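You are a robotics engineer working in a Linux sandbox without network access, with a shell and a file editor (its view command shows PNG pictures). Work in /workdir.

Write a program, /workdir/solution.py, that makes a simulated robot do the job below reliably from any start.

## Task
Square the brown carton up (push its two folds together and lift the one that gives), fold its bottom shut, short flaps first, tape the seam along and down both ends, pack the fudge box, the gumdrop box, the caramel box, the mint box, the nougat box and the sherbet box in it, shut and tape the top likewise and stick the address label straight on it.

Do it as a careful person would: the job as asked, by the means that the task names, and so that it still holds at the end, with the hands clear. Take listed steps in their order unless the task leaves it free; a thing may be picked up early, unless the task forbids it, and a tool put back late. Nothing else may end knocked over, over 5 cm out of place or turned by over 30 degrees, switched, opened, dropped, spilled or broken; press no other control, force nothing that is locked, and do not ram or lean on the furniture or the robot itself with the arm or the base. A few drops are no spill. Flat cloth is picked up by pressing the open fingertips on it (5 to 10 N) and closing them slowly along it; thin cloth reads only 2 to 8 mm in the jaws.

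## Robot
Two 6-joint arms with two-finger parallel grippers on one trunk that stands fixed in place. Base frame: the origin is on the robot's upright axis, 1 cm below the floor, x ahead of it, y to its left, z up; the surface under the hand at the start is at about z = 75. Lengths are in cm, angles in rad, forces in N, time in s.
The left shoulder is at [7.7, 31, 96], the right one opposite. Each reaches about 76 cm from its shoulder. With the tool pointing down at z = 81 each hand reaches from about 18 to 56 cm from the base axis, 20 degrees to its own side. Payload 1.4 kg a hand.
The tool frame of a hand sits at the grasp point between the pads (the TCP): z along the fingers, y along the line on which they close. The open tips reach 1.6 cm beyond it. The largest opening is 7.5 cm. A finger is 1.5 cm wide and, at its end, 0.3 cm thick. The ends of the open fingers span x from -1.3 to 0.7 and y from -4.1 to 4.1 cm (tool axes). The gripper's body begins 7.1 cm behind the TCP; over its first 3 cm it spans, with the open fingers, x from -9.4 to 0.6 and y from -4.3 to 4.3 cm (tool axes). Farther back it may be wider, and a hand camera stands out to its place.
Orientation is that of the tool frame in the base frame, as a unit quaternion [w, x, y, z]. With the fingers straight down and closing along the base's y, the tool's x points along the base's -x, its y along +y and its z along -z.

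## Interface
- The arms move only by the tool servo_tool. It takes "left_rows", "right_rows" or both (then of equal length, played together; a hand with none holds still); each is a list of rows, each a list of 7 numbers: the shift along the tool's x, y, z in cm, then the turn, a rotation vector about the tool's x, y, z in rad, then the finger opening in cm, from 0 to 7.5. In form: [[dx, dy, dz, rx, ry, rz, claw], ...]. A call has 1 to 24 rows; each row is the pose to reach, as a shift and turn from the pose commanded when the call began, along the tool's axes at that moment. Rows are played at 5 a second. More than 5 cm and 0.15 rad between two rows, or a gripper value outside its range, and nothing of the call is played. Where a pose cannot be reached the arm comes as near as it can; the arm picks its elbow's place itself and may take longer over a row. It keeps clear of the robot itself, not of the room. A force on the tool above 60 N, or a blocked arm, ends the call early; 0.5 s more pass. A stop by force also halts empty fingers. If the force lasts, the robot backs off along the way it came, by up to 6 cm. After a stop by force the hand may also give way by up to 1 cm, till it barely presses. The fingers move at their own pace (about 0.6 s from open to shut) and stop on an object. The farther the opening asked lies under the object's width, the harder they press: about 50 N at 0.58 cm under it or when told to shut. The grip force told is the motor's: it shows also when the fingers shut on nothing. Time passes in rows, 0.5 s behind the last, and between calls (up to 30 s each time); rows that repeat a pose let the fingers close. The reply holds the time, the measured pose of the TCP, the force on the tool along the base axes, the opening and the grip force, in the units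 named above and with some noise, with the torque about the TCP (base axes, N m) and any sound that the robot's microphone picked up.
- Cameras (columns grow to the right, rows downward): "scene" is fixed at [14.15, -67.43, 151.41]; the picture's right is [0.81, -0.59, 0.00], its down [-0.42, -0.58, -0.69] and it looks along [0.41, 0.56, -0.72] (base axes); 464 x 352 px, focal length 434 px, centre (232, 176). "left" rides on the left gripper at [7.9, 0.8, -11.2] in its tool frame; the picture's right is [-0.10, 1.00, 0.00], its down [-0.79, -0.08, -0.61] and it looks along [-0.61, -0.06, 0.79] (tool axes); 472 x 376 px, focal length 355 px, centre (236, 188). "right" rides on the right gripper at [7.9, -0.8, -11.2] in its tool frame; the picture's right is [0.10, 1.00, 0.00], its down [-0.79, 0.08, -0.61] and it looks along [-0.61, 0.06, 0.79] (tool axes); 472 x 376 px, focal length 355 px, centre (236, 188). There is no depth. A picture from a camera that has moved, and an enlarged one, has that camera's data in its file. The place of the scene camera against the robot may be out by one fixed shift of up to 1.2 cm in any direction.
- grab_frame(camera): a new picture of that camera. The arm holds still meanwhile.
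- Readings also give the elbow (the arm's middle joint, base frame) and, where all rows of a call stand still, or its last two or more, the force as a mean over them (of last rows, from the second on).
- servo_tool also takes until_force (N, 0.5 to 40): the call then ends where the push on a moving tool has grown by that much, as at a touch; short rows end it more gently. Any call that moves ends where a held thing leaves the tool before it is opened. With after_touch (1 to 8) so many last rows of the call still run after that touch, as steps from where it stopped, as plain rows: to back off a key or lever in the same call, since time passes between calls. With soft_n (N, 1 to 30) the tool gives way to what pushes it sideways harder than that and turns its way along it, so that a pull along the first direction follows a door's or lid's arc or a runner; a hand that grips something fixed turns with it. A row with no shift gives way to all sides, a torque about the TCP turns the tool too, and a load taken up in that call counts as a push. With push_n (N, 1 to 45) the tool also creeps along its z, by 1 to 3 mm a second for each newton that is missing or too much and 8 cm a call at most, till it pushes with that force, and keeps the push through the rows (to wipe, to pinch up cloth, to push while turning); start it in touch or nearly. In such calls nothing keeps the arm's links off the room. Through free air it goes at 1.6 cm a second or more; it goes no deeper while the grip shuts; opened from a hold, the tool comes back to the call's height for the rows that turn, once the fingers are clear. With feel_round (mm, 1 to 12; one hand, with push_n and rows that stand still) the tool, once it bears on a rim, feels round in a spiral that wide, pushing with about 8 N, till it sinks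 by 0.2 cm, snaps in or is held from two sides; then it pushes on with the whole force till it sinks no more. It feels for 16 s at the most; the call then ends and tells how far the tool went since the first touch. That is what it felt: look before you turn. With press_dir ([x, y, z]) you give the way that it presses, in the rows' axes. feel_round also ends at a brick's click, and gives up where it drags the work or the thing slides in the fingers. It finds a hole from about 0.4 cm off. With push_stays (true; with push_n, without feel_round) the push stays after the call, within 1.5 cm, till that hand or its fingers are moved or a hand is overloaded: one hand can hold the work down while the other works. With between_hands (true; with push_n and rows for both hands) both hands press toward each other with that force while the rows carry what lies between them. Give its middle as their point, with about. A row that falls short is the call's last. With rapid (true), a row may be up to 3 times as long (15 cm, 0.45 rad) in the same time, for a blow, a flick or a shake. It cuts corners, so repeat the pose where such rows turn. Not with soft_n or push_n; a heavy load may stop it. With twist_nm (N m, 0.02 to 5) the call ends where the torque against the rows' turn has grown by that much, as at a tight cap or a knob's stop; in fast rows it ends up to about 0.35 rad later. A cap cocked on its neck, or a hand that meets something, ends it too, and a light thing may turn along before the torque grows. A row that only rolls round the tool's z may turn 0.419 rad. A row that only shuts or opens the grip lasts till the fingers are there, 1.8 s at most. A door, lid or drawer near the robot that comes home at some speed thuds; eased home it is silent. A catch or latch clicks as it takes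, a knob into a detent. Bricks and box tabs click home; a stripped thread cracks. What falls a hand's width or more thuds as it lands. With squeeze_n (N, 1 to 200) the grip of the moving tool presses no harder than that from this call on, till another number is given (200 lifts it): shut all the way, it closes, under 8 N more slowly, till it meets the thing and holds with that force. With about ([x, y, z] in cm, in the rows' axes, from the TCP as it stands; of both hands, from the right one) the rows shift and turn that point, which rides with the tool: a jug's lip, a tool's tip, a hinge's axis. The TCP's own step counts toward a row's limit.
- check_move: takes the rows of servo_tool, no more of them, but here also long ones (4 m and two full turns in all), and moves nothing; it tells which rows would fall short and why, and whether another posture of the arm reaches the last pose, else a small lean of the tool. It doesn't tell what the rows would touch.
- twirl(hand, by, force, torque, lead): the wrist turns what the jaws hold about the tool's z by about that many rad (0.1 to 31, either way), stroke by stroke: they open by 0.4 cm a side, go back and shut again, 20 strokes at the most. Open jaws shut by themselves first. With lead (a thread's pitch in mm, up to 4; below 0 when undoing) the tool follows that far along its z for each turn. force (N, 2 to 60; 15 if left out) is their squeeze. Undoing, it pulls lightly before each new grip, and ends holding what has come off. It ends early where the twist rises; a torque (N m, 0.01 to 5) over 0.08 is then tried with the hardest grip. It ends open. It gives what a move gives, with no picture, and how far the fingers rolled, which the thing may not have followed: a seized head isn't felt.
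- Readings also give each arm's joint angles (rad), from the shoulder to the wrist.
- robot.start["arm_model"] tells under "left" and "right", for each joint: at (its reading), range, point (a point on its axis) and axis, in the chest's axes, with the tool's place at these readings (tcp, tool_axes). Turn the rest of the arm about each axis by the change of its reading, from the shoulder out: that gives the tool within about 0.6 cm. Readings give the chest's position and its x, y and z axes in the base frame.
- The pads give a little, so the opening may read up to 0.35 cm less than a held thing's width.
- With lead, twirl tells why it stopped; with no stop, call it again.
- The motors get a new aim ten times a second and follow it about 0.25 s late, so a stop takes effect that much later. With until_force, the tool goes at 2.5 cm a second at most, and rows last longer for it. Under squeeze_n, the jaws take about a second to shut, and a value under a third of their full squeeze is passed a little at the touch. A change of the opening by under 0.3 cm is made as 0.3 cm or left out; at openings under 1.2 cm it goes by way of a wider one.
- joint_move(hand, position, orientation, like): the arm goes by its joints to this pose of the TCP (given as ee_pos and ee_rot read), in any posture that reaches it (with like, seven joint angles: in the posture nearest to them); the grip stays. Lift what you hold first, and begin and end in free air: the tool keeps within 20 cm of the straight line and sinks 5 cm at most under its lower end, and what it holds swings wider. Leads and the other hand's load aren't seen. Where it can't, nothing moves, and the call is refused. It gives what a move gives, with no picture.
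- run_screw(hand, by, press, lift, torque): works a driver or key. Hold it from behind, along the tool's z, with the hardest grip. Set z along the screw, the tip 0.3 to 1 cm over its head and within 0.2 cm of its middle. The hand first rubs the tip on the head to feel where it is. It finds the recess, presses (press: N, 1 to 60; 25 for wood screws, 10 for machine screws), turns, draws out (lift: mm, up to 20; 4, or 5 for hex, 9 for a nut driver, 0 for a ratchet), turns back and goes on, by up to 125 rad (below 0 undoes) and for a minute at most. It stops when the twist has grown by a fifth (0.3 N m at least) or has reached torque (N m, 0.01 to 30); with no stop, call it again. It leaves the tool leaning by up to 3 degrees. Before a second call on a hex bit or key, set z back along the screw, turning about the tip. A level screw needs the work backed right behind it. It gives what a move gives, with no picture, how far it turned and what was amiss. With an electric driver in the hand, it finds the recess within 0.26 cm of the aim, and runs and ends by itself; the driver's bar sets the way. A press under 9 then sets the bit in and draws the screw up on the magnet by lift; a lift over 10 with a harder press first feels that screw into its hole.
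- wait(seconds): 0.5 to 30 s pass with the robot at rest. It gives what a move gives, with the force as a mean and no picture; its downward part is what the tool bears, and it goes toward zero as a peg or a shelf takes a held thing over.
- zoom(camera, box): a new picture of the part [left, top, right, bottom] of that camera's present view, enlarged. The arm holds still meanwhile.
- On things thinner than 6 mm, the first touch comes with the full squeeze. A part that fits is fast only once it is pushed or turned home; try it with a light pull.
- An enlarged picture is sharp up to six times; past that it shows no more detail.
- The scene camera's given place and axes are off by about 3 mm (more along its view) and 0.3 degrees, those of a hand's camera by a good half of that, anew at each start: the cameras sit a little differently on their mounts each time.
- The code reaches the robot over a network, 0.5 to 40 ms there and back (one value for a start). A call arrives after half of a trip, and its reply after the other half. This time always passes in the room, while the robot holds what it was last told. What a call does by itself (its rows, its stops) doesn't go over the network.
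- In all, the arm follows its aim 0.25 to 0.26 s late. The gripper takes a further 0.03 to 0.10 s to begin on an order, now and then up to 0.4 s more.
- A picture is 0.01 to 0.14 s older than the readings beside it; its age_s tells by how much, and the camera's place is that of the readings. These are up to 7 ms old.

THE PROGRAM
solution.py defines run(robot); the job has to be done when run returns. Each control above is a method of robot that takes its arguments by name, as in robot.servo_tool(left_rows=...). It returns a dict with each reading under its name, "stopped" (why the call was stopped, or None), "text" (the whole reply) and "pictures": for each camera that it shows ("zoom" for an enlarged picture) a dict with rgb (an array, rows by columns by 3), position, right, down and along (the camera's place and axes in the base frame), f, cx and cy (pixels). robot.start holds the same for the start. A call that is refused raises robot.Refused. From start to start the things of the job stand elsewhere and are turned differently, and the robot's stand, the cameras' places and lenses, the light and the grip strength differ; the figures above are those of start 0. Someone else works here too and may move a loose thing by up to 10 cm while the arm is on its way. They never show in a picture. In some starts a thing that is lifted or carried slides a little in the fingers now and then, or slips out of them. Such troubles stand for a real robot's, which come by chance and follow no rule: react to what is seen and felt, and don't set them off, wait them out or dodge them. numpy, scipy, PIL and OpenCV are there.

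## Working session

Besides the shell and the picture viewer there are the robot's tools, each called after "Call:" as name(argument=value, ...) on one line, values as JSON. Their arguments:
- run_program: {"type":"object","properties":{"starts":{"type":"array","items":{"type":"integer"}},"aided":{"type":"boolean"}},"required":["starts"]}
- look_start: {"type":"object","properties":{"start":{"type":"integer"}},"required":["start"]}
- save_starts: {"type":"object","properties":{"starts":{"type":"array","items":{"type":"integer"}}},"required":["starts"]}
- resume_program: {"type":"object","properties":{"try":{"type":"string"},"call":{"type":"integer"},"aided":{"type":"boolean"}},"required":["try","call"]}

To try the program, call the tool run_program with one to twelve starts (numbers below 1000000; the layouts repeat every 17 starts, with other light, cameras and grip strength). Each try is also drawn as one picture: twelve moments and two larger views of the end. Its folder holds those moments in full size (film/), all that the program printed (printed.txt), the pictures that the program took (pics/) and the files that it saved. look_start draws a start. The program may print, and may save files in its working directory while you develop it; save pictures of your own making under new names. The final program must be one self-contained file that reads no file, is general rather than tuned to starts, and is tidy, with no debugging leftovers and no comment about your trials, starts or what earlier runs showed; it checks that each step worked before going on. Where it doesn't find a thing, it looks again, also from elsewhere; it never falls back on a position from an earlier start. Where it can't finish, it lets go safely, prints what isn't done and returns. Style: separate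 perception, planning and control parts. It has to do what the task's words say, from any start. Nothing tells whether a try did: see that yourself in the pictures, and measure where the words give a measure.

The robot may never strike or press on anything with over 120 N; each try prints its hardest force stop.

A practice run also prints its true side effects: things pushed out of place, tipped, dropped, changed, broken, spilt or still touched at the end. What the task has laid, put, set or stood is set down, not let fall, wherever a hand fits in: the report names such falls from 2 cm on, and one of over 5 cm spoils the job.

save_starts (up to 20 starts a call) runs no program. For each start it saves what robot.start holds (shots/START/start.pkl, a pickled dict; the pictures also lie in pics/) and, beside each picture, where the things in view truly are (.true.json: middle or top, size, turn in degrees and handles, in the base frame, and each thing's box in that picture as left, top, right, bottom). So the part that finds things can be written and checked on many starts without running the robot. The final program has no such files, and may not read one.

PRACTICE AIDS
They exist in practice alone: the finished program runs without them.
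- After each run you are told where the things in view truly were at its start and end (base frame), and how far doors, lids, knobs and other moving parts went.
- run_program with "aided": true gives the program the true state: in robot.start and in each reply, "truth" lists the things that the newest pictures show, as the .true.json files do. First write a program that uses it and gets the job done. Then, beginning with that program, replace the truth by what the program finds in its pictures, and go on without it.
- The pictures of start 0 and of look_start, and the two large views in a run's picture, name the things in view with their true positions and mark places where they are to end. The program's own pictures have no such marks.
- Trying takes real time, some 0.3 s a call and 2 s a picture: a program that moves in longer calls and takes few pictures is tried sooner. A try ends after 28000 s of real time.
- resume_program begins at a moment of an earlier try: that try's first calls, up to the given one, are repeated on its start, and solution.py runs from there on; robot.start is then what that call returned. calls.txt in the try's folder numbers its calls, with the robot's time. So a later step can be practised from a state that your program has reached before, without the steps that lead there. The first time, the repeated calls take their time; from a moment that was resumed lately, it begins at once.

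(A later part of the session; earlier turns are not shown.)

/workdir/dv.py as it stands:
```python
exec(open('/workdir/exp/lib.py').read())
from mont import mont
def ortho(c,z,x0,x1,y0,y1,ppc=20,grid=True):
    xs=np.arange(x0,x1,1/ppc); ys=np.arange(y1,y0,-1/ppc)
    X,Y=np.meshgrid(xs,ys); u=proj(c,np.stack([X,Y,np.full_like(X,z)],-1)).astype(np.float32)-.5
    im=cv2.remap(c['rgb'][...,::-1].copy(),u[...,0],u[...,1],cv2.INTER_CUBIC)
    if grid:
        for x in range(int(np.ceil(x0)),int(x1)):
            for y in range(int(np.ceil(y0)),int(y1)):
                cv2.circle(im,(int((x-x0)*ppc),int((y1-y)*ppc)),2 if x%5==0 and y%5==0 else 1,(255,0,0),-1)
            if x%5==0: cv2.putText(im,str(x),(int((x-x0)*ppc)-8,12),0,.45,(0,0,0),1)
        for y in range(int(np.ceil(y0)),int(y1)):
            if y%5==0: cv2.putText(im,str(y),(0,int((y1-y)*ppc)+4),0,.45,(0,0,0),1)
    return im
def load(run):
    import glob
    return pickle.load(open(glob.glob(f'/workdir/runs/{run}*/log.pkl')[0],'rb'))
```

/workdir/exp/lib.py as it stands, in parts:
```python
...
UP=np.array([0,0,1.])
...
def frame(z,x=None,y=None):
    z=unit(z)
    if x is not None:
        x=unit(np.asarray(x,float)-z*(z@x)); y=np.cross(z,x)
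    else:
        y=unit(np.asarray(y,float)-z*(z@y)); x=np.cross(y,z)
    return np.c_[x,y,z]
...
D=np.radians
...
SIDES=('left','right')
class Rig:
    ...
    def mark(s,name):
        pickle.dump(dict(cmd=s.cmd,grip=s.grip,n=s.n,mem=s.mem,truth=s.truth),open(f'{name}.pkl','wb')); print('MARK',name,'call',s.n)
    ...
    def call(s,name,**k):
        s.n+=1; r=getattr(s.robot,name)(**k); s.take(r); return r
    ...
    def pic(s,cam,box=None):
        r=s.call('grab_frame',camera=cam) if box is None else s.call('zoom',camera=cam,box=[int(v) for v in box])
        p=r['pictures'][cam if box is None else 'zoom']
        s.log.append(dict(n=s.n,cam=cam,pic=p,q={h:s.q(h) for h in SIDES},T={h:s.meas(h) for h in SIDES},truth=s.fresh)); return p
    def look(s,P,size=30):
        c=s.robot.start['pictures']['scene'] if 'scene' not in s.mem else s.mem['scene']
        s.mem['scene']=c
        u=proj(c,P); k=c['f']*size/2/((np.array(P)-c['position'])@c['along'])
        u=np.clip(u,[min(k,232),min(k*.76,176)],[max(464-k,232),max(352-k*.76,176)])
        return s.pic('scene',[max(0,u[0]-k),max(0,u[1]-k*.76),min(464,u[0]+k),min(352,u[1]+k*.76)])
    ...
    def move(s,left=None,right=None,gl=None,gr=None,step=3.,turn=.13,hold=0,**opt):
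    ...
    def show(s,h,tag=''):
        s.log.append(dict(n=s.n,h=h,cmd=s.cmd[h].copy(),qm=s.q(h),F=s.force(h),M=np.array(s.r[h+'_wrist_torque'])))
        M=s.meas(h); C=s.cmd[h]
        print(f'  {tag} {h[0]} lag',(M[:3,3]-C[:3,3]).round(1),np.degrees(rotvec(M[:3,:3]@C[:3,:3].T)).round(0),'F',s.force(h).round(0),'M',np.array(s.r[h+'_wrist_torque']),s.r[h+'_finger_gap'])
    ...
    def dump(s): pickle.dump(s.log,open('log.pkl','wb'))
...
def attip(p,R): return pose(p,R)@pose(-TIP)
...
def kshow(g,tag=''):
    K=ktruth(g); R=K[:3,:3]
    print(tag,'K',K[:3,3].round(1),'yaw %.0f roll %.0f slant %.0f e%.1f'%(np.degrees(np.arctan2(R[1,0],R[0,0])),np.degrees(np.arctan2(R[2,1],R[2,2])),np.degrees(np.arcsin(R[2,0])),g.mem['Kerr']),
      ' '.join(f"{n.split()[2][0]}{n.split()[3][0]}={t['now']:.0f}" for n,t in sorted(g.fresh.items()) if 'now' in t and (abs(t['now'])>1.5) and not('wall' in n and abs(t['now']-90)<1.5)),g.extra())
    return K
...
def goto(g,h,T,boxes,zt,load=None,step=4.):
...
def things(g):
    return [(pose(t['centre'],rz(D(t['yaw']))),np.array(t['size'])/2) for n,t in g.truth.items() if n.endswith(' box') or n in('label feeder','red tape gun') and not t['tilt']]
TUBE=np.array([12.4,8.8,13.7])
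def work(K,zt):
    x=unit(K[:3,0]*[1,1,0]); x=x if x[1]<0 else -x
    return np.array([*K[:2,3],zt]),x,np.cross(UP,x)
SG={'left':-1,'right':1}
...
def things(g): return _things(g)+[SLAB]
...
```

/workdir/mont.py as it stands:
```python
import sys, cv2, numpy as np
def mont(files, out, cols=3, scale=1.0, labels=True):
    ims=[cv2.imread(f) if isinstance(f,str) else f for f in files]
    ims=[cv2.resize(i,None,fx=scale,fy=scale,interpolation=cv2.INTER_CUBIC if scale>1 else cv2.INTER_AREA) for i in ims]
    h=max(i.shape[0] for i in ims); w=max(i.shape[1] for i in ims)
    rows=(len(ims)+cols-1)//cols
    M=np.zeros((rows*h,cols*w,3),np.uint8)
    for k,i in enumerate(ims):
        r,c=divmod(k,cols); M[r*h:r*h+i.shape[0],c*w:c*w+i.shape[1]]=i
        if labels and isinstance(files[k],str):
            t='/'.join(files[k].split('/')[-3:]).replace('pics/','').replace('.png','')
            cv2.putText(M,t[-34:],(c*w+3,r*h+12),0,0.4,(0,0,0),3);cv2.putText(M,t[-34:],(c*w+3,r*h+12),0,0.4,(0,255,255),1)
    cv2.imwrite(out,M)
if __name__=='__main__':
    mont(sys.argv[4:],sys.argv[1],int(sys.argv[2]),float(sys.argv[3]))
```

View /workdir/tmp/m.png

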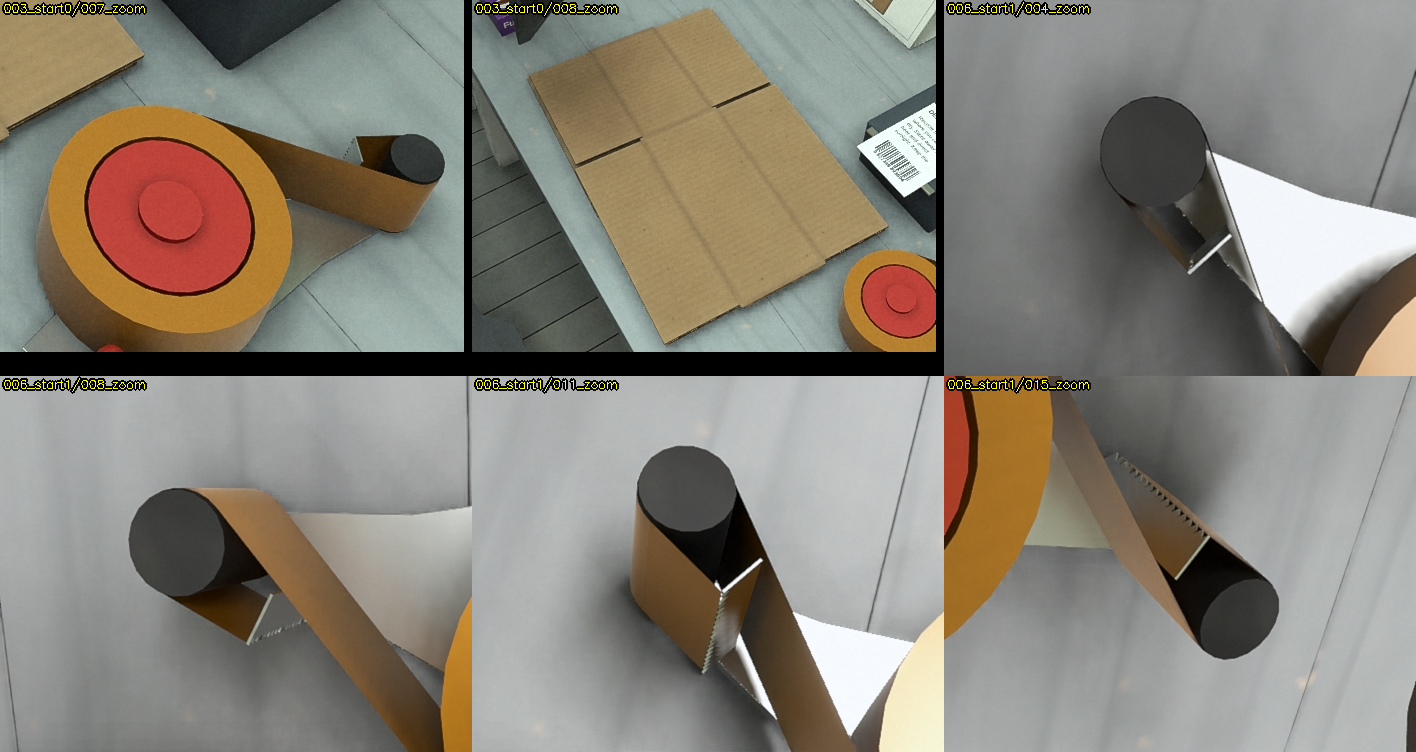

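```bash
cd /workdir; cat exp/e4.py exp/e5.py exp/e6.py; for r in 015 016 017 018; do echo == $r; tail -n 14 runs/${r}_start13/printed.txt | cut -c1-170; done; diff <(tail -n 25 runs/015_start13/solution.py) exp/e5.py | head -40
```

```text
def run(robot):
    g=Rig(robot,'/workdir/runs/013_start13/m3.pkl')
    zt=73.1; a=D(-96); ex=np.array([np.cos(a),np.sin(a),0]); ef=np.cross(UP,ex)
    c=np.array([40.5,-3.5,zt]); G=ggrasp(1,D(15),10)
    T=gunpose(c+20*ex+22*UP,-ex,D(-95))@G
    for i in range(5):
        g.move(right=shifted(g.cmd['right'],2*UP),step=1); g.show('right'); gunshow(g)
    g.jm('right',T); g.show('right','hang'); g.pic('right'); gunshow(g); g.look(c+15*ex+25*UP,70)
    g.mark('m4')
    g.dump()
def run(robot):
    g=Rig(robot,'/workdir/runs/015_start13/m4.pkl')
    zt=73.1; a=D(-96); ex=np.array([np.cos(a),np.sin(a),0]); ef=np.cross(UP,ex)
    c=np.array([40.5,-3.5,zt]); G=ggrasp(1,D(15),10)
    def gun(): return g.meas('right')@inv(G)
    def rep(tag):
        P=app(gun(),ROLLER)-c; t=g.truth['red tape gun']
        print(tag,'roller',np.array([P@ex,P@ef,P[2]]),'err',(np.array(t['centre'])-app(gun(),[15.35,1.69,0])).round(1),'F',g.force('right').round(0),g.extra(),end=''); g.carton()
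    g.pic('scene'); rep('0'); print(list(g.fresh))
    W=lambda s,z,gam=-90: gunpose(c+s*ex+z*UP,-ex,D(gam))@G
    T=W(8,23); g.move(right=T); g.settle('right',T,2); off=inv(T)@g.cmd['right']; g.look(c+17*UP,45); rep('above')
    for z in (21,20,19,18,17):
        g.move(right=W(8,z)@off,step=1); rep(z)
    g.look(c+17*UP+6*ex,25)
    for s in (5,2,-2):
        g.move(right=W(s,17)@off,step=1); rep(s)
    g.look(c+17*UP,35); print(list(g.fresh))
    g.mark('m5')
    g.move(right=W(-4,23)@off,step=1); rep('up'); g.look(c+17*UP,45)
    g.move(right=W(-10,23)@off,step=1); rep('on'); g.look(c+17*UP,45)
    g.dump()
def run(robot):
    g=Rig(robot,'/workdir/runs/015_start13/m4.pkl')
    zt=73.1; ex=np.array([0,-1.,0]); ef=np.cross(UP,ex)
    c=np.array([38,-42,zt]); G=ggrasp(1,D(15),10)
    def gun(): return g.meas('right')@inv(G)
    def rep(tag):
        P=app(gun(),ROLLER)-c; t=g.truth['red tape gun']; R=gun()[:3,:3]
        print(tag,'roller',np.array([P@ex,P@ef,P[2]]),'tilt %.1f gam %.1f'%(np.degrees(R[2,2]),np.degrees(np.arctan2(R[2,0],R[2,1]))),'F',g.force('right').round(0),g.extra())
    W=lambda s,z,F=0,gam=-90,drag=0: guncmd(gunpose(c+s*ex+z*UP,-ex,D(gam)),G,-F*UP-drag*ex)
    g.pic('scene')
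    g.move(right=[W(8,22),W(8,4)]); rep('above')
    g.move(right=W(8,1.25),step=1); rep('touch')
    s=8
    for F in (4,8,14):
        g.move(right=W(s,1.25,F),step=1); rep(F); s-=5
        g.move(right=W(s,1.25,F),step=1); rep(F); g.look(c+s*ex+3*UP,30)
    print(list(g.fresh))
    g.mark('m5')
    g.move(right=W(s-2,6),step=1); rep('up'); g.look(c+3*UP,40)
    g.move(right=W(s-8,6),step=1); rep('on'); g.look(c+3*UP,40)
    g.dump()
== 015
[51]  r at [ 36.26 -41.79  85.57] lag [-0.23 -0.42 -1.64] [-2.   1.3  0.7] F [-0.3  0.5 -5.9] gap 2.2 58.2 
   gun  [36.1, -36.1, 85.8] 76.0 2 [[35.4, -45.6, 86.1]] 
[52]  r at [ 36.32 -41.85  87.57] lag [-0.17 -0.48 -1.64] [-2.   1.4  0.7] F [ 0.4  0.3 -4.8] gap 2.2 58.2 
   gun  [36.1, -36.1, 87.8] 76.0 2 [[35.5, -45.6, 88.1]] 
[53]  r at [ 36.38 -41.86  89.59] lag [-0.11 -0.49 -1.62] [-2.   1.4  0.7] F [ 1.1 -0.5 -5.8] gap 2.2 57.7 
   gun  [36.2, -36.1, 89.8] 76.0 2 [[35.5, -45.6, 90.1]] 
[54]  r at [ 36.31 -41.89  91.47] lag [-0.18 -0.52 -1.74] [-2.   1.5  0.6] F [ 0.5 -0.1 -5.4] gap 2.2 58.7 
   gun  [36.1, -36.2, 91.7] 76.0 2 [[35.5, -45.7, 92.0]] 
[55]  r at [ 36.42 -41.96  93.36] lag [-0.07 -0.59 -1.85] [-2.1  1.5  0.6] F [ 1.4  0.1 -5.8] gap 2.2 57.8 
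   gun  [36.2, -36.3, 93.6] 76.0 2 [[35.6, -45.8, 93.9]] 
[56] hang r at [ 38.14 -28.56 111.58] lag [-0.54 -0.13 -2.61] [-0.3  5.7 -0.6] F [ 1.1 -0.7 -1.9] gap 2.2 58.3 
   gun  [36.7, -29.9, 106.0] 141.0 84 [[37.7, -28.9, 115.3]] 
MARK m4 call 58
== 016
['fudge box', 'gumdrop box', 'caramel box', 'mint box', 'nougat box', 'sherbet box', 'address label', 'red tape gun', 'brown carton left bottom flap', 'brown carton right
above roller [ 8.14  0.02 22.9 ] err [ 0.1 -0.1 -0.2] F [ 1. -1. -5.]    carton  [40.5, -3.5, 73.3] -96.0 0 (old) babofl=-0 batofl=-0 bawa=90 lebofl=-0 lewa=90 ribofl=-0 
21 roller [ 7.93  0.27 21.17] err [ 0.1 -0.1 -0.2] F [ 2.  1. -2.]    carton  [40.5, -3.5, 73.3] -96.0 0 (old) babofl=-0 batofl=-0 bawa=90 lebofl=-0 lewa=90 ribofl=-0 rit
20 roller [ 7.91  0.33 20.31] err [ 0.1 -0.1 -0.2] F [ 2.  1. -3.]    carton  [40.5, -3.5, 73.3] -96.0 0 (old) babofl=-0 batofl=-0 bawa=90 lebofl=-0 lewa=90 ribofl=-0 rit
19 roller [ 7.95  0.32 19.31] err [ 0.1 -0.  -0.2] F [ 1.  2. -2.]    carton  [40.5, -3.5, 73.3] -96.0 0 (old) babofl=-0 batofl=-0 bawa=90 lebofl=-0 lewa=90 ribofl=-0 rit
18 roller [ 7.28  0.9  19.31] err [ 0.1 -0.1 -0.2] F [ 1.  2. -2.]    carton  [40.5, -3.5, 73.3] -96.0 0 (old) babofl=-0 batofl=-0 bawa=90 lebofl=-0 lewa=90 ribofl=-0 rit
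17 roller [ 6.88  1.39 19.28] err [ 0.1 -0.1 -0.1] F [ 2.  1. -0.]    carton  [40.5, -3.5, 73.3] -96.0 0 (old) babofl=-0 batofl=-0 bawa=90 lebofl=-0 lewa=90 ribofl=-0 rit
5 roller [ 4.31  1.52 19.15] err [ 0.1 -0.1 -0.2] F [-2. -2. -3.]    carton  [40.5, -3.5, 73.3] -96.0 0 (old) babofl=-0 batofl=0 bawa=82 lebofl=-0 lewa=98 ribofl=-0 ritof
2 roller [ 1.48  1.36 18.59] err [ 0.1 -0.2 -0.2] F [-1. -2. -4.]    carton  [40.5, -3.5, 73.3] -96.0 0 (old) babofl=-0 batofl=0 bawa=73 lebofl=-0 lewa=107 ribofl=-0 rito
-2 roller [-2.12  1.1  18.02] err [ 0.2 -0.1 -0.3] F [-2. -3. -5.]    carton  [40.5, -3.5, 73.3] -96.0 0 (old) babofl=-0 batofl=0 bawa=67 lebofl=-0 lewa=113 ribofl=-0 rit
['fudge box', 'gumdrop box', 'caramel box', 'mint box', 'nougat box', 'sherbet box', 'address label', 'red tape gun', 'brown carton back wall', 'brown carton back top fla
MARK m5 call 73
up roller [-4.11  0.98 23.65] err [ 0.1 -0.1 -0.2] F [-1. -3. -6.]    carton  [40.5, -3.5, 73.3] -96.0 0 (old) babofl=-0 batofl=0 bawa=67 lebofl=-0 letofl=-0 lewa=113 rit
on roller [-10.22   1.15  23.61] err [ 0.2 -0.1 -0.3] F [-1. -2. -5.]    carton  [40.5, -3.5, 73.3] -96.0 0 (old) babofl=-0 batofl=0 bawa=67 lebofl=-0 letofl=-0 lewa=113 
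== 017
above roller [8.03 0.05 4.4 ] tilt -0.3 gam -90.0 F [ 1.  0. -3.] 
touch roller [7.99 0.02 1.65] tilt -0.2 gam -90.1 F [-0. -1. -2.] 
4 roller [ 7.9  -0.17  1.45] tilt 0.1 gam -90.3 F [-0.  0.  1.] 
4 roller [3.8  0.37 1.44] tilt -0.5 gam -89.0 F [ 1. -3.  1.] 
8 roller [3.75 0.3  1.34] tilt -0.1 gam -89.0 F [ 0. -2.  5.] 
8 roller [-0.78  0.25  1.34] tilt -0.3 gam -88.3 F [ 1. -2.  5.] 
14 roller [-0.82  0.05  1.18] tilt -0.1 gam -88.2 F [ 1. -1.  9.] 
14 roller [-5.13  0.08  1.17] tilt -0.1 gam -87.2 F [ 2. -2.  9.] 
['brown carton', 'fudge box', 'gumdrop box', 'caramel box', 'mint box', 'nougat box', 'sherbet box', 'address label', 'red tape gun', 'brown carton right wall', 'brown ca
MARK m5 call 70
up roller [-9.18 -0.52  5.36] tilt 0.8 gam -90.4 F [-0. -0. -6.] 
on roller [-14.94   0.47   6.45] tilt -0.6 gam -89.9 F [-0. -2. -3.] 
== 018
above roller [10.1 -0.5 21.6] tilt 0.6 gam -89.9 F [-1. -4. -7.] [ 1.  1. -0.]  90.0
touch roller [ 9.7  0.1 19.3] tilt 0.1 gam -90.5 F [ 2.  3. -1.] [1. 1. 1.]  90.0
lean roller [ 8.4  0.2 19.2] tilt -0.3 gam -90.1 F [-0. -2. -2.] [0. 1. 2.]  92.2
8 roller [ 8.5  0.1 19. ] tilt -0.1 gam -89.8 F [-0.  0.  4.] [-1.  1.  0.]  92.2
8 roller [ 4.   0.3 19. ] tilt -0.6 gam -89.0 F [-0. -3.  3.] [-0.  2.  2.]  92.3
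14 roller [ 4.2 -0.  18.8] tilt 0.1 gam -88.2 F [ 0. -1.  9.] [0. 1. 1.]  92.3
14 roller [ 1.   0.1 18.9] tilt 0.0 gam -85.8 F [ 0. -3. 10.] [0. 1. 1.]  92.6
['address label', 'red tape gun']
MARK m5 call 71
up roller [-1.9 -0.3 22.9] tilt 0.4 gam -90.2 F [-1. -1. -6.] [0. 1. 1.]  90.0
1,15d0
< def press(h,T,F,at=(0,0,1.6)):
<     """command that makes the hand, held at T, push with F"""
<     q=ik(h,T)[0]; F=np.asarray(F,float); w=np.r_[F,np.cross(T[:3,:3]@at,F)/100]
<     return fk(h,q+jac(h,q).T@w/KP)[0]
< ROLLER=np.array([29.45,-3.3,0])
< def ggrasp(rev,p,gx=9.5,gz=-.8):
<     z=np.array([np.sin(p),0,-np.cos(p)]); x=np.array([np.cos(p),0,np.sin(p)])*(1 if rev else -1)
<     return pose([gx,0,gz],frame(z,x=x))
< def gunpose(P,t,gam):
<     x=-t*np.cos(gam)+UP*np.sin(gam); y=t*np.sin(gam)+UP*np.cos(gam)
<     R=np.c_[x,y,np.cross(x,y)]; return pose(P-R@ROLLER,R)
< def guntruth(g):
<     t=g.truth['red tape gun']; return pose(t['centre'],rz(D(t['yaw'])))@pose([-15.35,-1.69,0])
< def gunshow(g,tag=''):
<     t=g.truth['red tape gun']; print('   gun',tag,t['centre'],t['yaw'],t['tilt'],t['handles'],'' if 'red tape gun' in g.fresh else '(old)')
17c2
<     g=Rig(robot,'/workdir/runs/013_start13/m3.pkl')
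---
>     g=Rig(robot,'/workdir/runs/015_start13/m4.pkl')
20,24c5,20
<     T=gunpose(c+20*ex+22*UP,-ex,D(-95))@G
<     for i in range(5):
<         g.move(right=shifted(g.cmd['right'],2*UP),step=1); g.show('right'); gunshow(g)
<     g.jm('right',T); g.show('right','hang'); g.pic('right'); gunshow(g); g.look(c+15*ex+25*UP,70)
<     g.mark('m4')
---
>     def gun(): return g.meas('right')@inv(G)
>     def rep(tag):
>         P=app(gun(),ROLLER)-c; t=g.truth['red tape gun']
>         print(tag,'roller',np.array([P@ex,P@ef,P[2]]),'err',(np.array(t['centre'])-app(gun(),[15.35,1.69,0])).round(1),'F',g.force('right').round(0),g.extra(),end=''); g.carton()
>     g.pic('scene'); rep('0'); print(list(g.fresh))
>     W=lambda s,z,gam=-90: gunpose(c+s*ex+z*UP,-ex,D(gam))@G
>     T=W(8,23); g.move(right=T); g.settle('right',T,2); off=inv(T)@g.cmd['right']; g.look(c+17*UP,45); rep('above')
>     for z in (21,20,19,18,17):
>         g.move(right=W(8,z)@off,step=1); rep(z)
>     g.look(c+17*UP+6*ex,25)
>     for s in (5,2,-2):
>         g.move(right=W(s,17)@off,step=1); rep(s)
>     g.look(c+17*UP,35); print(list(g.fresh))
```

```bash
cd /workdir; sed -n '/^def run/,$p' runs/013_start13/solution.py; cat tmp/s1.py; cat runs/025_start13/printed.txt | cut -c1-150; sed -n '/^def run/,$p' runs/025_start13/solution.py
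```

```text
def run(robot):
    g=Rig(robot,'/workdir/runs/010_start13/m2.pkl')
    zt=73.1; a=D(-96); ex=np.array([np.cos(a),np.sin(a),0]); ef=np.cross(UP,ex)
    c=np.array([40.5,-4.,zt]); A=c-12*ex; H=c+12*ex; yaw=a+np.pi/2
    def tip(p,lean,pitch=D(15)):  # lean>0: tip points toward +ex
        R=rot(ef,-lean)@down(yaw,pitch); return pose(p,R)@pose([0.3,0,-1.6])
    g.move(left=shifted(g.cmd['left'],[0,6,6])); g.jm('left',pose([30,35,98],down())); g.pic('scene')
    B=lambda th,up=0:tip(H+(17*np.cos(D(th))+.6)*ex+(17*np.sin(D(th))-2+up)*UP,D(22))
    g.move(right=[B(t) for t in range(100,141,10)],step=1.5)
    g.call('wait',seconds=5)
    g.move(right=[B(t,1) for t in range(130,89,-10)]+[B(80,4)],step=1.5); g.carton()
    g.move(gr=7.5)
    g.jm('right',pose([36,-50,97],down(D(-20),D(10)))); g.pic('right'); gunshow(g)
    g.mark('m1')
    W=guntruth(g); G=ggrasp(0,0,10)
    g.jm('right',shifted(W@G,8*UP)); g.settle('right',shifted(W@G,8*UP),1); g.move(right=shifted(g.cmd['right'],-8*UP),step=2); g.show('right','at')
    g.move(gr=0); g.show('right','grip'); g.pic('right'); gunshow(g)
    g.move(right=shifted(g.cmd['right'],6*UP),step=1,hold=3); g.show('right','lift'); g.pic('right'); gunshow(g)
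    g.call('wait',seconds=5); g.show('right','5s'); gunshow(g)
    W2=pose([32.4,-51.7,W[2,3]],rz(D(75)))
    g.move(right=shifted(W2@G,6*UP),step=2,turn=.1); g.show('right','over');gunshow(g)
    g.move(right=shifted(W2@G,-.3*UP),step=1); g.show('right','down'); g.move(gr=6); g.move(right=shifted(g.cmd['right'],12*UP)); g.pic('right'); gunshow(g)
    g.mark('m2')
    W=guntruth(g); G=ggrasp(1,D(15),10)
    g.jm('right',shifted(W@G,12*UP)); g.settle('right',shifted(W@G,12*UP),1); g.move(right=shifted(g.cmd['right'],-12*UP),step=2); g.show('right','at')
    g.move(gr=0); g.show('right','grip'); g.pic('right'); gunshow(g)
    g.move(right=shifted(g.cmd['right'],10*UP),step=1,hold=3); g.show('right','lift'); g.pic('right'); gunshow(g)
    g.mark('m3')
    T=gunpose(c+20*ex+22*UP,-ex,D(-95))@G
    g.move(right=shifted(g.cmd['right'],10*UP))
    g.jm('right',T); g.show('right','hang'); g.pic('right'); gunshow(g); g.look(c+15*ex+25*UP,70)
    g.mark('m4')
    g.dump()
import sys; sys.path.insert(0,'/workdir')
from dv import *
ROLLER=np.array([28.9,-3.3,0])
def grasp(rev,p,gx=9.5):
    # tool in gun frame (gun z = up when lying, origin mid tape width)
    z=np.array([np.sin(p),0,-np.cos(p)]); x=np.array([np.cos(p),0,np.sin(p)])*(1 if rev else -1)
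    return pose([gx,0,-.5],frame(z,x=x))
def gun(P,t,gam):
    # t travel dir; gam: angle of gun +x in plane (right=-t, up)
    x=-t*np.cos(gam)+UP*np.sin(gam); y=t*np.sin(gam)+UP*np.cos(gam)
    R=np.c_[x,y,np.cross(x,y)]; return pose(P-R@ROLLER,R)
if __name__=='__main__':
  for rev,p in [(0,30),(0,45),(1,0),(1,25)]:
    G=grasp(rev,D(p)); res=[]
    for az in range(0,360,15):
        t=np.array([np.cos(D(az)),np.sin(D(az)),0])
        for cx in (30,36,42,48):
            for cy in (-20,-10,0,10):
                w=9
                for top in (85.5,93.5):
                    c=np.array([cx,cy,top])
                    for s,dz,gs in [(-13.6,-4.5,(-85,-100)),(-13,1.2,(-85,-100)),(0,1.2,(-50,-70,-90)),(13,1.2,(-30,-45)),(13.6,-5,(-30,-45)),(13.6,-5,(-62,))]:
                        w=min(w,max(ik('right',gun(c+s*t+dz*UP,t,D(g))@G)[1] for g in gs))
                if w>0.05: res.append((az,cx,cy,round(float(w),2)))
    print('rev',rev,'p',p,len(res))
    for az in sorted({r[0] for r in res}): print('  ',az,' '.join(f'({r[1]},{r[2]}){r[3]}' for r in res if r[0]==az))
 K [43.5 -2.4 86.7] yaw -100 roll 180 slant 1 e0.9 bb=3 bw=99 lw=81 rw=81 ['taken']
0 K [43.4 -2.3 86.7] yaw -99 roll 179 slant -0 e1.0 bb=3 bw=99 lw=81 rw=81 
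15 K [43.9 -2.4 86.7] yaw -86 roll 179 slant -0 e1.9 bb=2 bw=109 lb=4 lw=71 rw=71 
35 K [42.9 -2.4 86.7] yaw -71 roll 178 slant -0 e5.0 bw=130 lb=4 lw=50 rw=50 
60 K [43.1 -2.3 86.7] yaw -67 roll -177 slant 0 e7.4 bw=147 lb=3 lw=33 rw=33 
90 K [42.9 -2.2 86.7] yaw -65 roll -176 slant -0 e8.7 bb=-3 bw=156 fb=-2 lb=3 lw=24 rb=5 rw=24 
110 K [42.9 -2.1 86.7] yaw -64 roll -176 slant -0 e9.2 bb=-6 bw=159 fb=-3 lb=4 lw=21 rb=7 rw=21 
125 K [42.8 -2.  86.7] yaw -62 roll -175 slant -1 e10.3 bb=-7 bw=165 fb=-4 lb=4 lw=15 rb=8 rw=15 
4s K [42.8 -2.  86.7] yaw -62 roll -175 slant -1 e10.3 bb=-7 bw=165 fb=-4 lb=4 lw=15 rb=8 rw=15 
rest K [41.8 -5.7 86.7] yaw -54 roll -177 slant 0 e6.3 bb=-3 bw=137 lw=43 rw=43 
MARK m2 call 64
def run(robot):
    g=Rig(robot,'/workdir/runs/024_start13/m1.pkl'); zt=73.1
    g.pic('scene'); K=kshow(g); g.move(gl=7.5,gr=7.5)
    c,ex,ef=work(K,zt); H=18.75; box=things(g)+[(K,TUBE+[1,0,0])]
    P=lambda h,b,r=6.5: c+SG[h]*(12.2-r*np.sin(D(b))+.15*np.cos(D(b)))*ex+(H-.35+r*np.cos(D(b))+.15*np.sin(D(b)))*UP
    def T(h,b,el=45): return attip(P(h,b),frame(-SG[h]*ex*np.cos(D(el))-UP*np.sin(D(el)),x=SG[h]*ex))
    for h in SIDES[::-1]: goto(g,h,T(h,-25),box,zt)
    for b in (0,15,35,60,90,110,125):
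        g.move(**{h:T(h,b,45+max(0,b-60)*.2) for h in SIDES},step=1); kshow(g,b)
        if b==35: g.look(c+20*UP,60)
    g.look(c+20*UP,60); g.call('wait',seconds=4); kshow(g,'4s')
    g.move(**{h:[T(h,b) for b in (90,60,30,0)] for h in SIDES},step=1.5); g.look(c+20*UP,60); kshow(g,'rest')
    g.mark('m2'); g.dump()
```

```bash
cd /workdir
cat > exp/e11.py <<'E'
def run(robot):
    g=Rig(robot,'/workdir/runs/026_start13/m2.pkl'); zt=73.1
    g.pic('scene'); K=kshow(g); g.move(gl=0,gr=0)
    c,ex,ef=work(K,zt); H=18.75; box=things(g)+[(K,TUBE+[1,0,0])]
    P=lambda h,b,r=6.5: c+SG[h]*(12.2-r*np.sin(D(b))+.15*np.cos(D(b)))*ex+(H-.35+r*np.cos(D(b))+.15*np.sin(D(b)))*UP
    def T(h,b,el=50): return attip(P(h,b),frame(-SG[h]*ex*np.cos(D(el))-UP*np.sin(D(el)),x=SG[h]*ex))
    for h in SIDES[::-1]: goto(g,h,T(h,0),box,zt)
    for b in (30,45,60,90,110,125):
        g.move(**{h:T(h,b,50+max(0,b-60)*.25) for h in SIDES},step=1); K=kshow(g,b)
        if abs(g.truth['brown carton right wall']['now']-90)>20: break
    g.look(c+20*UP,60); g.call('wait',seconds=5); kshow(g,'5s'); g.show('left'); g.show('right')
    g.move(**{h:[T(h,b,60) for b in (90,60,45)] for h in SIDES},step=1.5); g.look(c+20*UP,60); kshow(g,'rest')
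    g.call('wait',seconds=10); kshow(g,'10s')
    g.mark('m3'); g.dump()
E
./mk exp/e11.py
```

```text
(no output)
```

Call:
resume_program(try="026_start13", call=74, aided=true)

```text
start 13: the program ran to its end; ended at 144 s after 15 calls; force stops 0; side effects: none; picture: runs/027_start13/film.png
truly, at the start (base frame, cm): brown carton middle [40.6, -4.5, 73.3], turned -95.0 degrees; fudge box middle [58.2, 24.9, 74.7], turned 73.0 degrees; brown carton inside top [36.2, -4.1, 81.9], turned -95.0 degrees; gumdrop box middle [30.4, 27.7, 74.4], turned 48.0 degrees; caramel box middle [35.7, 16.3, 74.6], turned -63.0 degrees; mint box middle [46.1, 28.1, 74.2], turned 93.0 degrees; nougat box middle [65.1, 12.2, 74.4], turned 136.0 degrees; sherbet box middle [58.8, -7.6, 74.5], turned -169.0 degrees; address label middle [55.5, -41.4, 80.6], turned -95.0 degrees; brown carton left bottom flap middle [32.0, -0.2, 74.0], turned to 0.0 degrees (shut 90.0, open 0.0); brown carton left wall middle [40.9, -1.0, 74.0], turned to 2.0 degrees (shut 90.0, open 0.0); brown carton front bottom flap middle [31.3, -3.7, 73.3], turned to 0.0 degrees (shut 90.0, open 0.0); brown carton back bottom flap middle [29.8, -20.6, 74.2], turned to 0.0 degrees (shut 90.0, open 0.0); brown carton left top flap middle [49.9, -1.7, 74.0], turned to 0.0 degrees (shut 90.0, open 0.0); brown carton right bottom flap middle [29.9, -24.1, 73.6], turned to -0.0 degrees (shut 90.0, open 0.0); brown carton back wall middle [39.2, -21.4, 74.2], turned to 178.0 degrees (shut 90.0, open 0.0)
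truly, at the end (base frame, cm): brown carton middle [36.2, -2.7, 86.7], turned -94.0 degrees; fudge box middle [58.2, 24.9, 74.7], turned 73.0 degrees; gumdrop box middle [30.4, 27.7, 74.4], turned 48.0 degrees; caramel box middle [35.7, 16.3, 74.6], turned -63.0 degrees; mint box middle [46.1, 28.1, 74.2], turned 93.0 degrees; nougat box middle [65.1, 12.2, 74.4], turned 136.0 degrees; sherbet box middle [58.8, -7.6, 74.5], turned -169.0 degrees; address label middle [55.5, -41.4, 80.6], turned -95.0 degrees; brown carton left bottom flap middle [45.2, 4.7, 93.3], turned to 64.1 degrees (shut 90.0, open 0.0); brown carton right bottom flap middle [44.5, -11.8, 93.2], turned to 65.3 degrees (shut 90.0, open 0.0); brown carton left wall middle [45.6, 8.6, 86.7], turned to 87.7 degrees (shut 90.0, open 0.0); brown carton right wall middle [44.1, -15.7, 86.7], turned to 87.7 degrees (shut 90.0, open 0.0); brown carton front bottom flap middle [36.1, -2.7, 96.1], turned to -1.5 degrees (shut 90.0, open 0.0); brown carton back bottom flap middle [53.7, -4.5, 96.1], turned to -2.7 degrees (shut 90.0, open 0.0); brown carton back wall middle [53.5, -4.4, 86.7], turned to 92.3 degrees (shut 90.0, open 0.0); brown carton left top flap middle [45.6, 8.6, 77.7], turned to 0.1 degrees (shut 90.0, open 0.0)
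truly, parts that move: brown carton left bottom flap turns from 90 (shut) to 0 (open) degrees: 0 at the start, -3.4 to 109.7 on the way, 64.1 at the end; brown carton left wall turns from 90 (shut) to 0 (open) degrees: 2 at the start, 2 to 87.8 on the way, 87.7 at the end; brown carton front bottom flap turns from 90 (shut) to 0 (open) degrees: 0 at the start, -4.1 to 0.3 on the way, -1.5 at the end; brown carton back bottom flap turns from 90 (shut) to 0 (open) degrees: 0 at the start, -6.3 to 2.8 on the way, -2.7 at the end; brown carton left top flap turns from 90 (shut) to 0 (open) degrees: 0 at the start, 0 to 0.1 on the way, 0.1 at the end; brown carton right bottom flap turns from 90 (shut) to 0 (open) degrees: -0 at the start, -0 to 111.4 on the way, 65.3 at the end; brown carton back wall turns from 90 (shut) to 0 (open) degrees: 178 at the start, 92.2 to 178 on the way, 92.3 at the end; brown carton right wall turns from 90 (shut) to 0 (open) degrees: 81 at the start, 77.8 to 87.8 on the way, 87.7 at the end
 K [44.5 -3.4 86.7] yaw -94 roll -180 slant 0 e0.9 lb=20 lw=84 rb=20 rw=84 
30 K [44.5 -3.4 86.7] yaw -95 roll 180 slant 0 e0.6 bb=-3 bw=96 lb=23 lw=84 rb=24 rw=84 
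45 K [44.6 -3.4 86.7] yaw -95 roll -180 slant 0 e0.6 bb=-3 bw=96 lb=32 lw=84 rb=34 rw=84 
60 K [44.8 -3.5 86.7] yaw -95 roll -180 slant -0 e0.5 bb=-3 bw=96 fb=-2 lb=41 lw=84 rb=46 rw=84 
90 K [45.  -3.6 86.7] yaw -95 roll -180 slant -0 e0.4 bb=-6 bw=94 fb=-4 lb=63 lw=86 rb=70 rw=86 
110 K [45.1 -3.6 86.7] yaw -94 roll -180 slant -0 e0.3 bb=-3 bw=92 lb=93 lw=88 rb=98 rw=88 
125 K [44.9 -3.6 86.7] yaw -94 roll 180 slant 0 e0.3 bb=-3 bw=92 lb=109 lw=88 rb=111 rw=88 
5s K [44.9 -3.6 86.7] yaw -94 roll 180 slant 0 e0.3 bb=-3 bw=92 lb=110 lw=88 rb=111 rw=88 
   l lag [ 0.6 -1.1  1.8] [-4. -2. -0.] F [-1. -1.  4.] M [-0.1   0.06 -0.04] 0.0
   r lag [0.7 1.  1.8] [ 3. -3.  0.] F [-0.  1.  4.] M [ 0.05  0.03 -0.01] 0.0
rest K [44.8 -3.6 86.7] yaw -94 roll -180 slant -0 e0.2 bb=-3 bw=92 lb=64 lw=88 rb=65 rw=88 
10s K [44.8 -3.6 86.7] yaw -94 roll -180 slant -0 e0.2 bb=-3 bw=92 lb=64 lw=88 rb=65 rw=88 
MARK m3 call 89
```

View /workdir/tmp/lay.png

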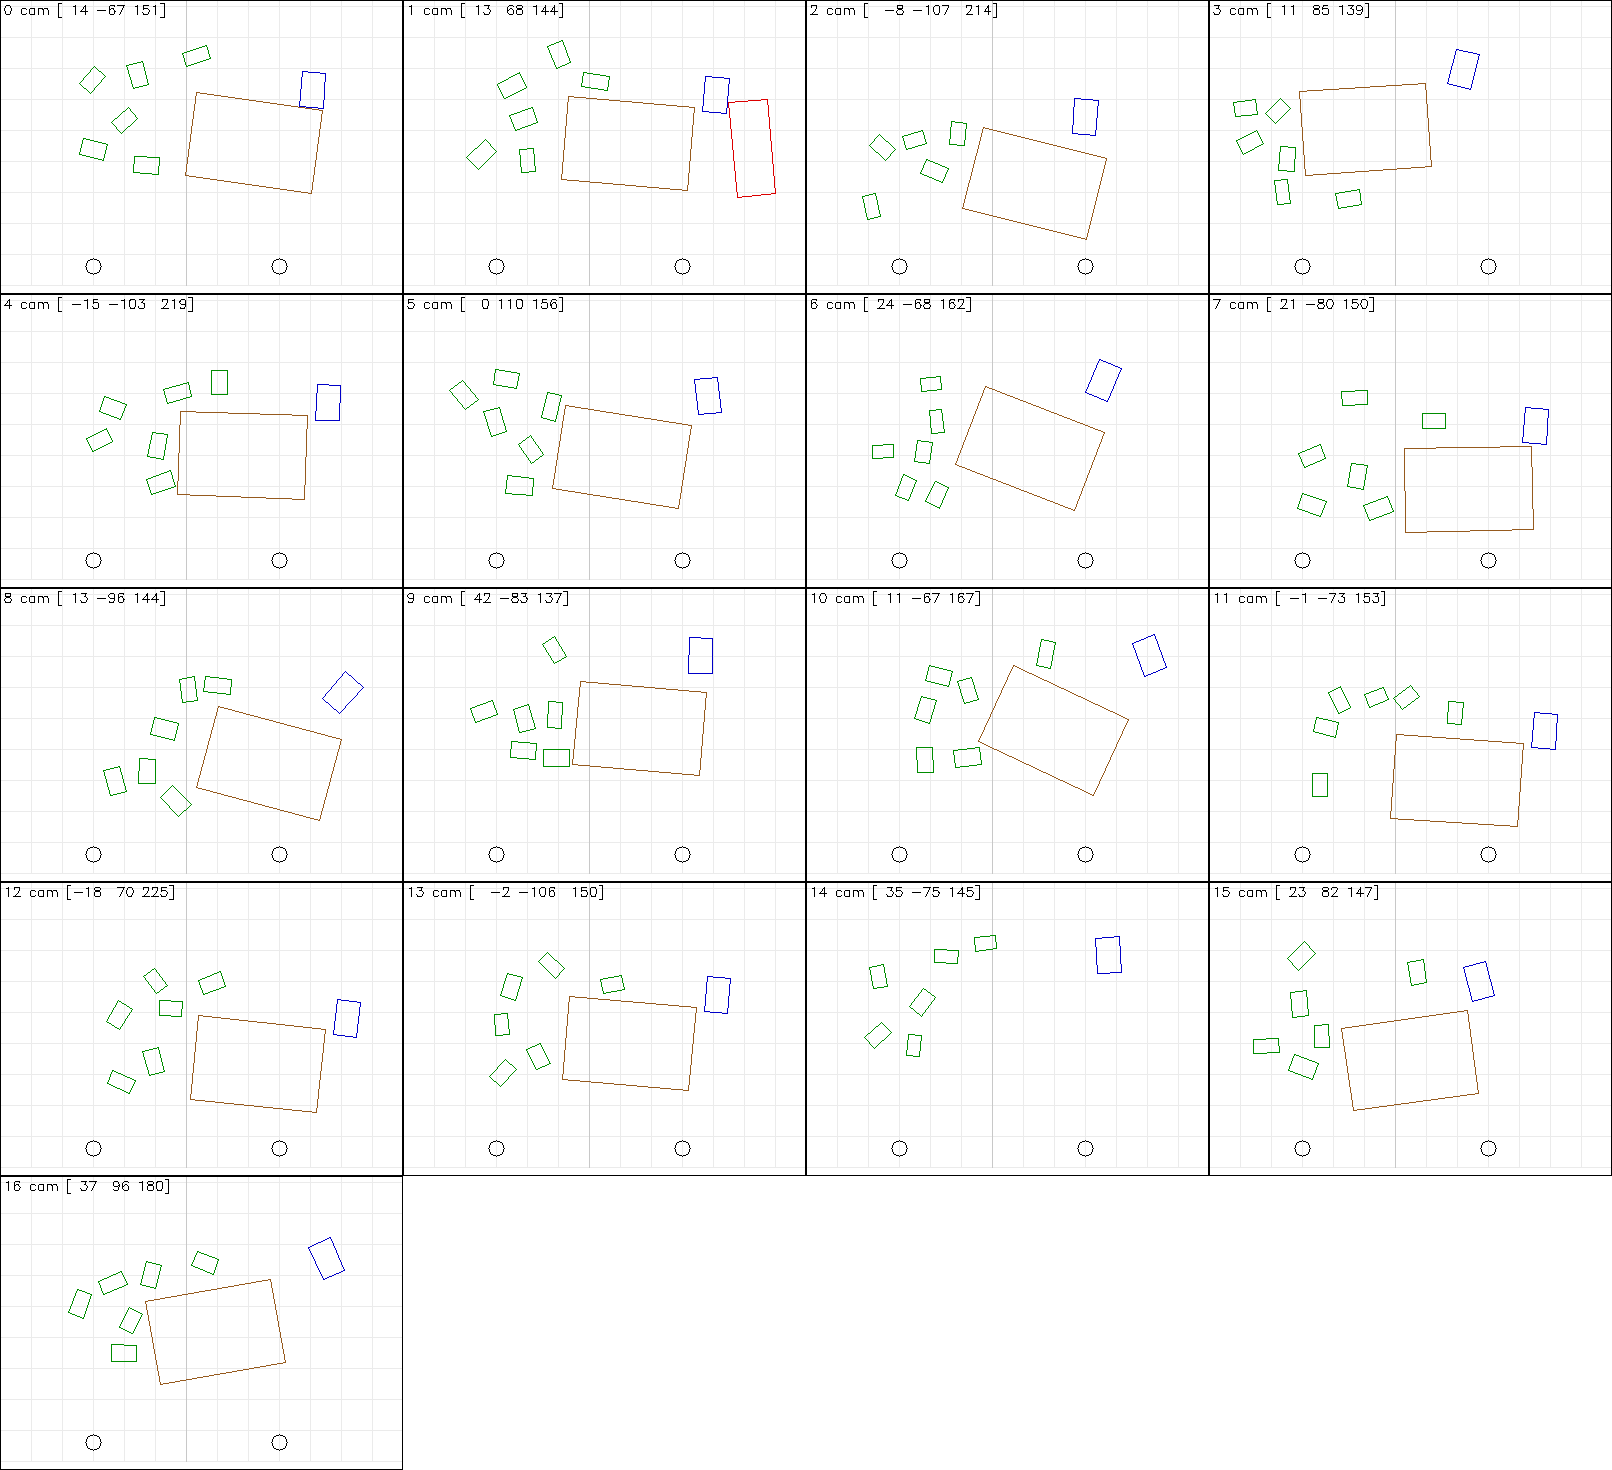

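```bash
cd /workdir; cat tmp/lay.py; cat dv.py
```

```text
import json,pickle,numpy as np,cv2
S=3.1
tiles=[]
for s in range(17):
    T={}
    for c in ['scene','left','right']:
        for t in json.load(open(f'/workdir/shots/{s}/pics/000_{c}.true.json'))['things']: T[t['name']]=t
    im=np.full((int(95*S),int(130*S)//1,3),255,np.uint8)[:, :]
    P=lambda p:(int((60-p[1])*S),int((92-p[0])*S))
    def rect(c,size,yaw,col):
        a=np.radians(yaw); R=np.array([[np.cos(a),-np.sin(a)],[np.sin(a),np.cos(a)]])
        pts=[P(np.array(c[:2])+R@(np.array(k)*np.array(size[:2])/2)) for k in [(1,1),(1,-1),(-1,-1),(-1,1)]]
        cv2.polylines(im,[np.array(pts)],True,col,1)
    for x in range(0,91,10): cv2.line(im,P((x,60)),P((x,-70)),(235,235,235))
    for y in range(-70,61,10): cv2.line(im,P((0,y)),P((92,y)),(235,235,235) if y else (200,200,200))
    for y in (30,-30): cv2.circle(im,P((6,y)),8,(0,0,0),1)
    for n,t in T.items():
        if n=='brown carton':
            a=np.radians(t['yaw']); rect(np.array(t['centre'][:2])+8.5*np.array([np.cos(a),np.sin(a)]),[41,27],t['yaw'],(30,90,150))
        elif 'box' in n.split()[-1:]: rect(t['centre'],t['size'],t['yaw'],(0,140,0))
        elif n in('label feeder','address label'): rect(t['centre'],t['size'],t['yaw'],(200,0,0))
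        elif 'gun' in n: rect(t['centre'],t['size'],t['yaw'],(0,0,220))
        elif 'carton' not in n: print(s,n)
    c=pickle.load(open(f'/workdir/shots/{s}/start.pkl','rb'))['pictures']['scene']
    cv2.putText(im,f"{s} cam {np.round(c['position']).astype(int)}",(3,14),0,.45,(0,0,0),1)
    cv2.rectangle(im,(0,0),(im.shape[1]-1,im.shape[0]-1),(0,0,0))
    tiles.append(im)
while len(tiles)%4: tiles.append(tiles[0]*0+255)
cv2.imwrite('/workdir/tmp/lay.png',np.vstack([np.hstack(tiles[i:i+4]) for i in range(0,len(tiles),4)]))
exec(open('/workdir/exp/lib.py').read())
from mont import mont
def ortho(c,z,x0,x1,y0,y1,ppc=20,grid=True):
    xs=np.arange(x0,x1,1/ppc); ys=np.arange(y1,y0,-1/ppc)
    X,Y=np.meshgrid(xs,ys); u=proj(c,np.stack([X,Y,np.full_like(X,z)],-1)).astype(np.float32)-.5
    im=cv2.remap(c['rgb'][...,::-1].copy(),u[...,0],u[...,1],cv2.INTER_CUBIC)
    if grid:
        for x in range(int(np.ceil(x0)),int(x1)):
            for y in range(int(np.ceil(y0)),int(y1)):
                cv2.circle(im,(int((x-x0)*ppc),int((y1-y)*ppc)),2 if x%5==0 and y%5==0 else 1,(255,0,0),-1)
            if x%5==0: cv2.putText(im,str(x),(int((x-x0)*ppc)-8,12),0,.45,(0,0,0),1)
        for y in range(int(np.ceil(y0)),int(y1)):
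            if y%5==0: cv2.putText(im,str(y),(0,int((y1-y)*ppc)+4),0,.45,(0,0,0),1)
    return im
def load(run):
    import glob
    return pickle.load(open(glob.glob(f'/workdir/runs/{run}*/log.pkl')[0],'rb'))
```

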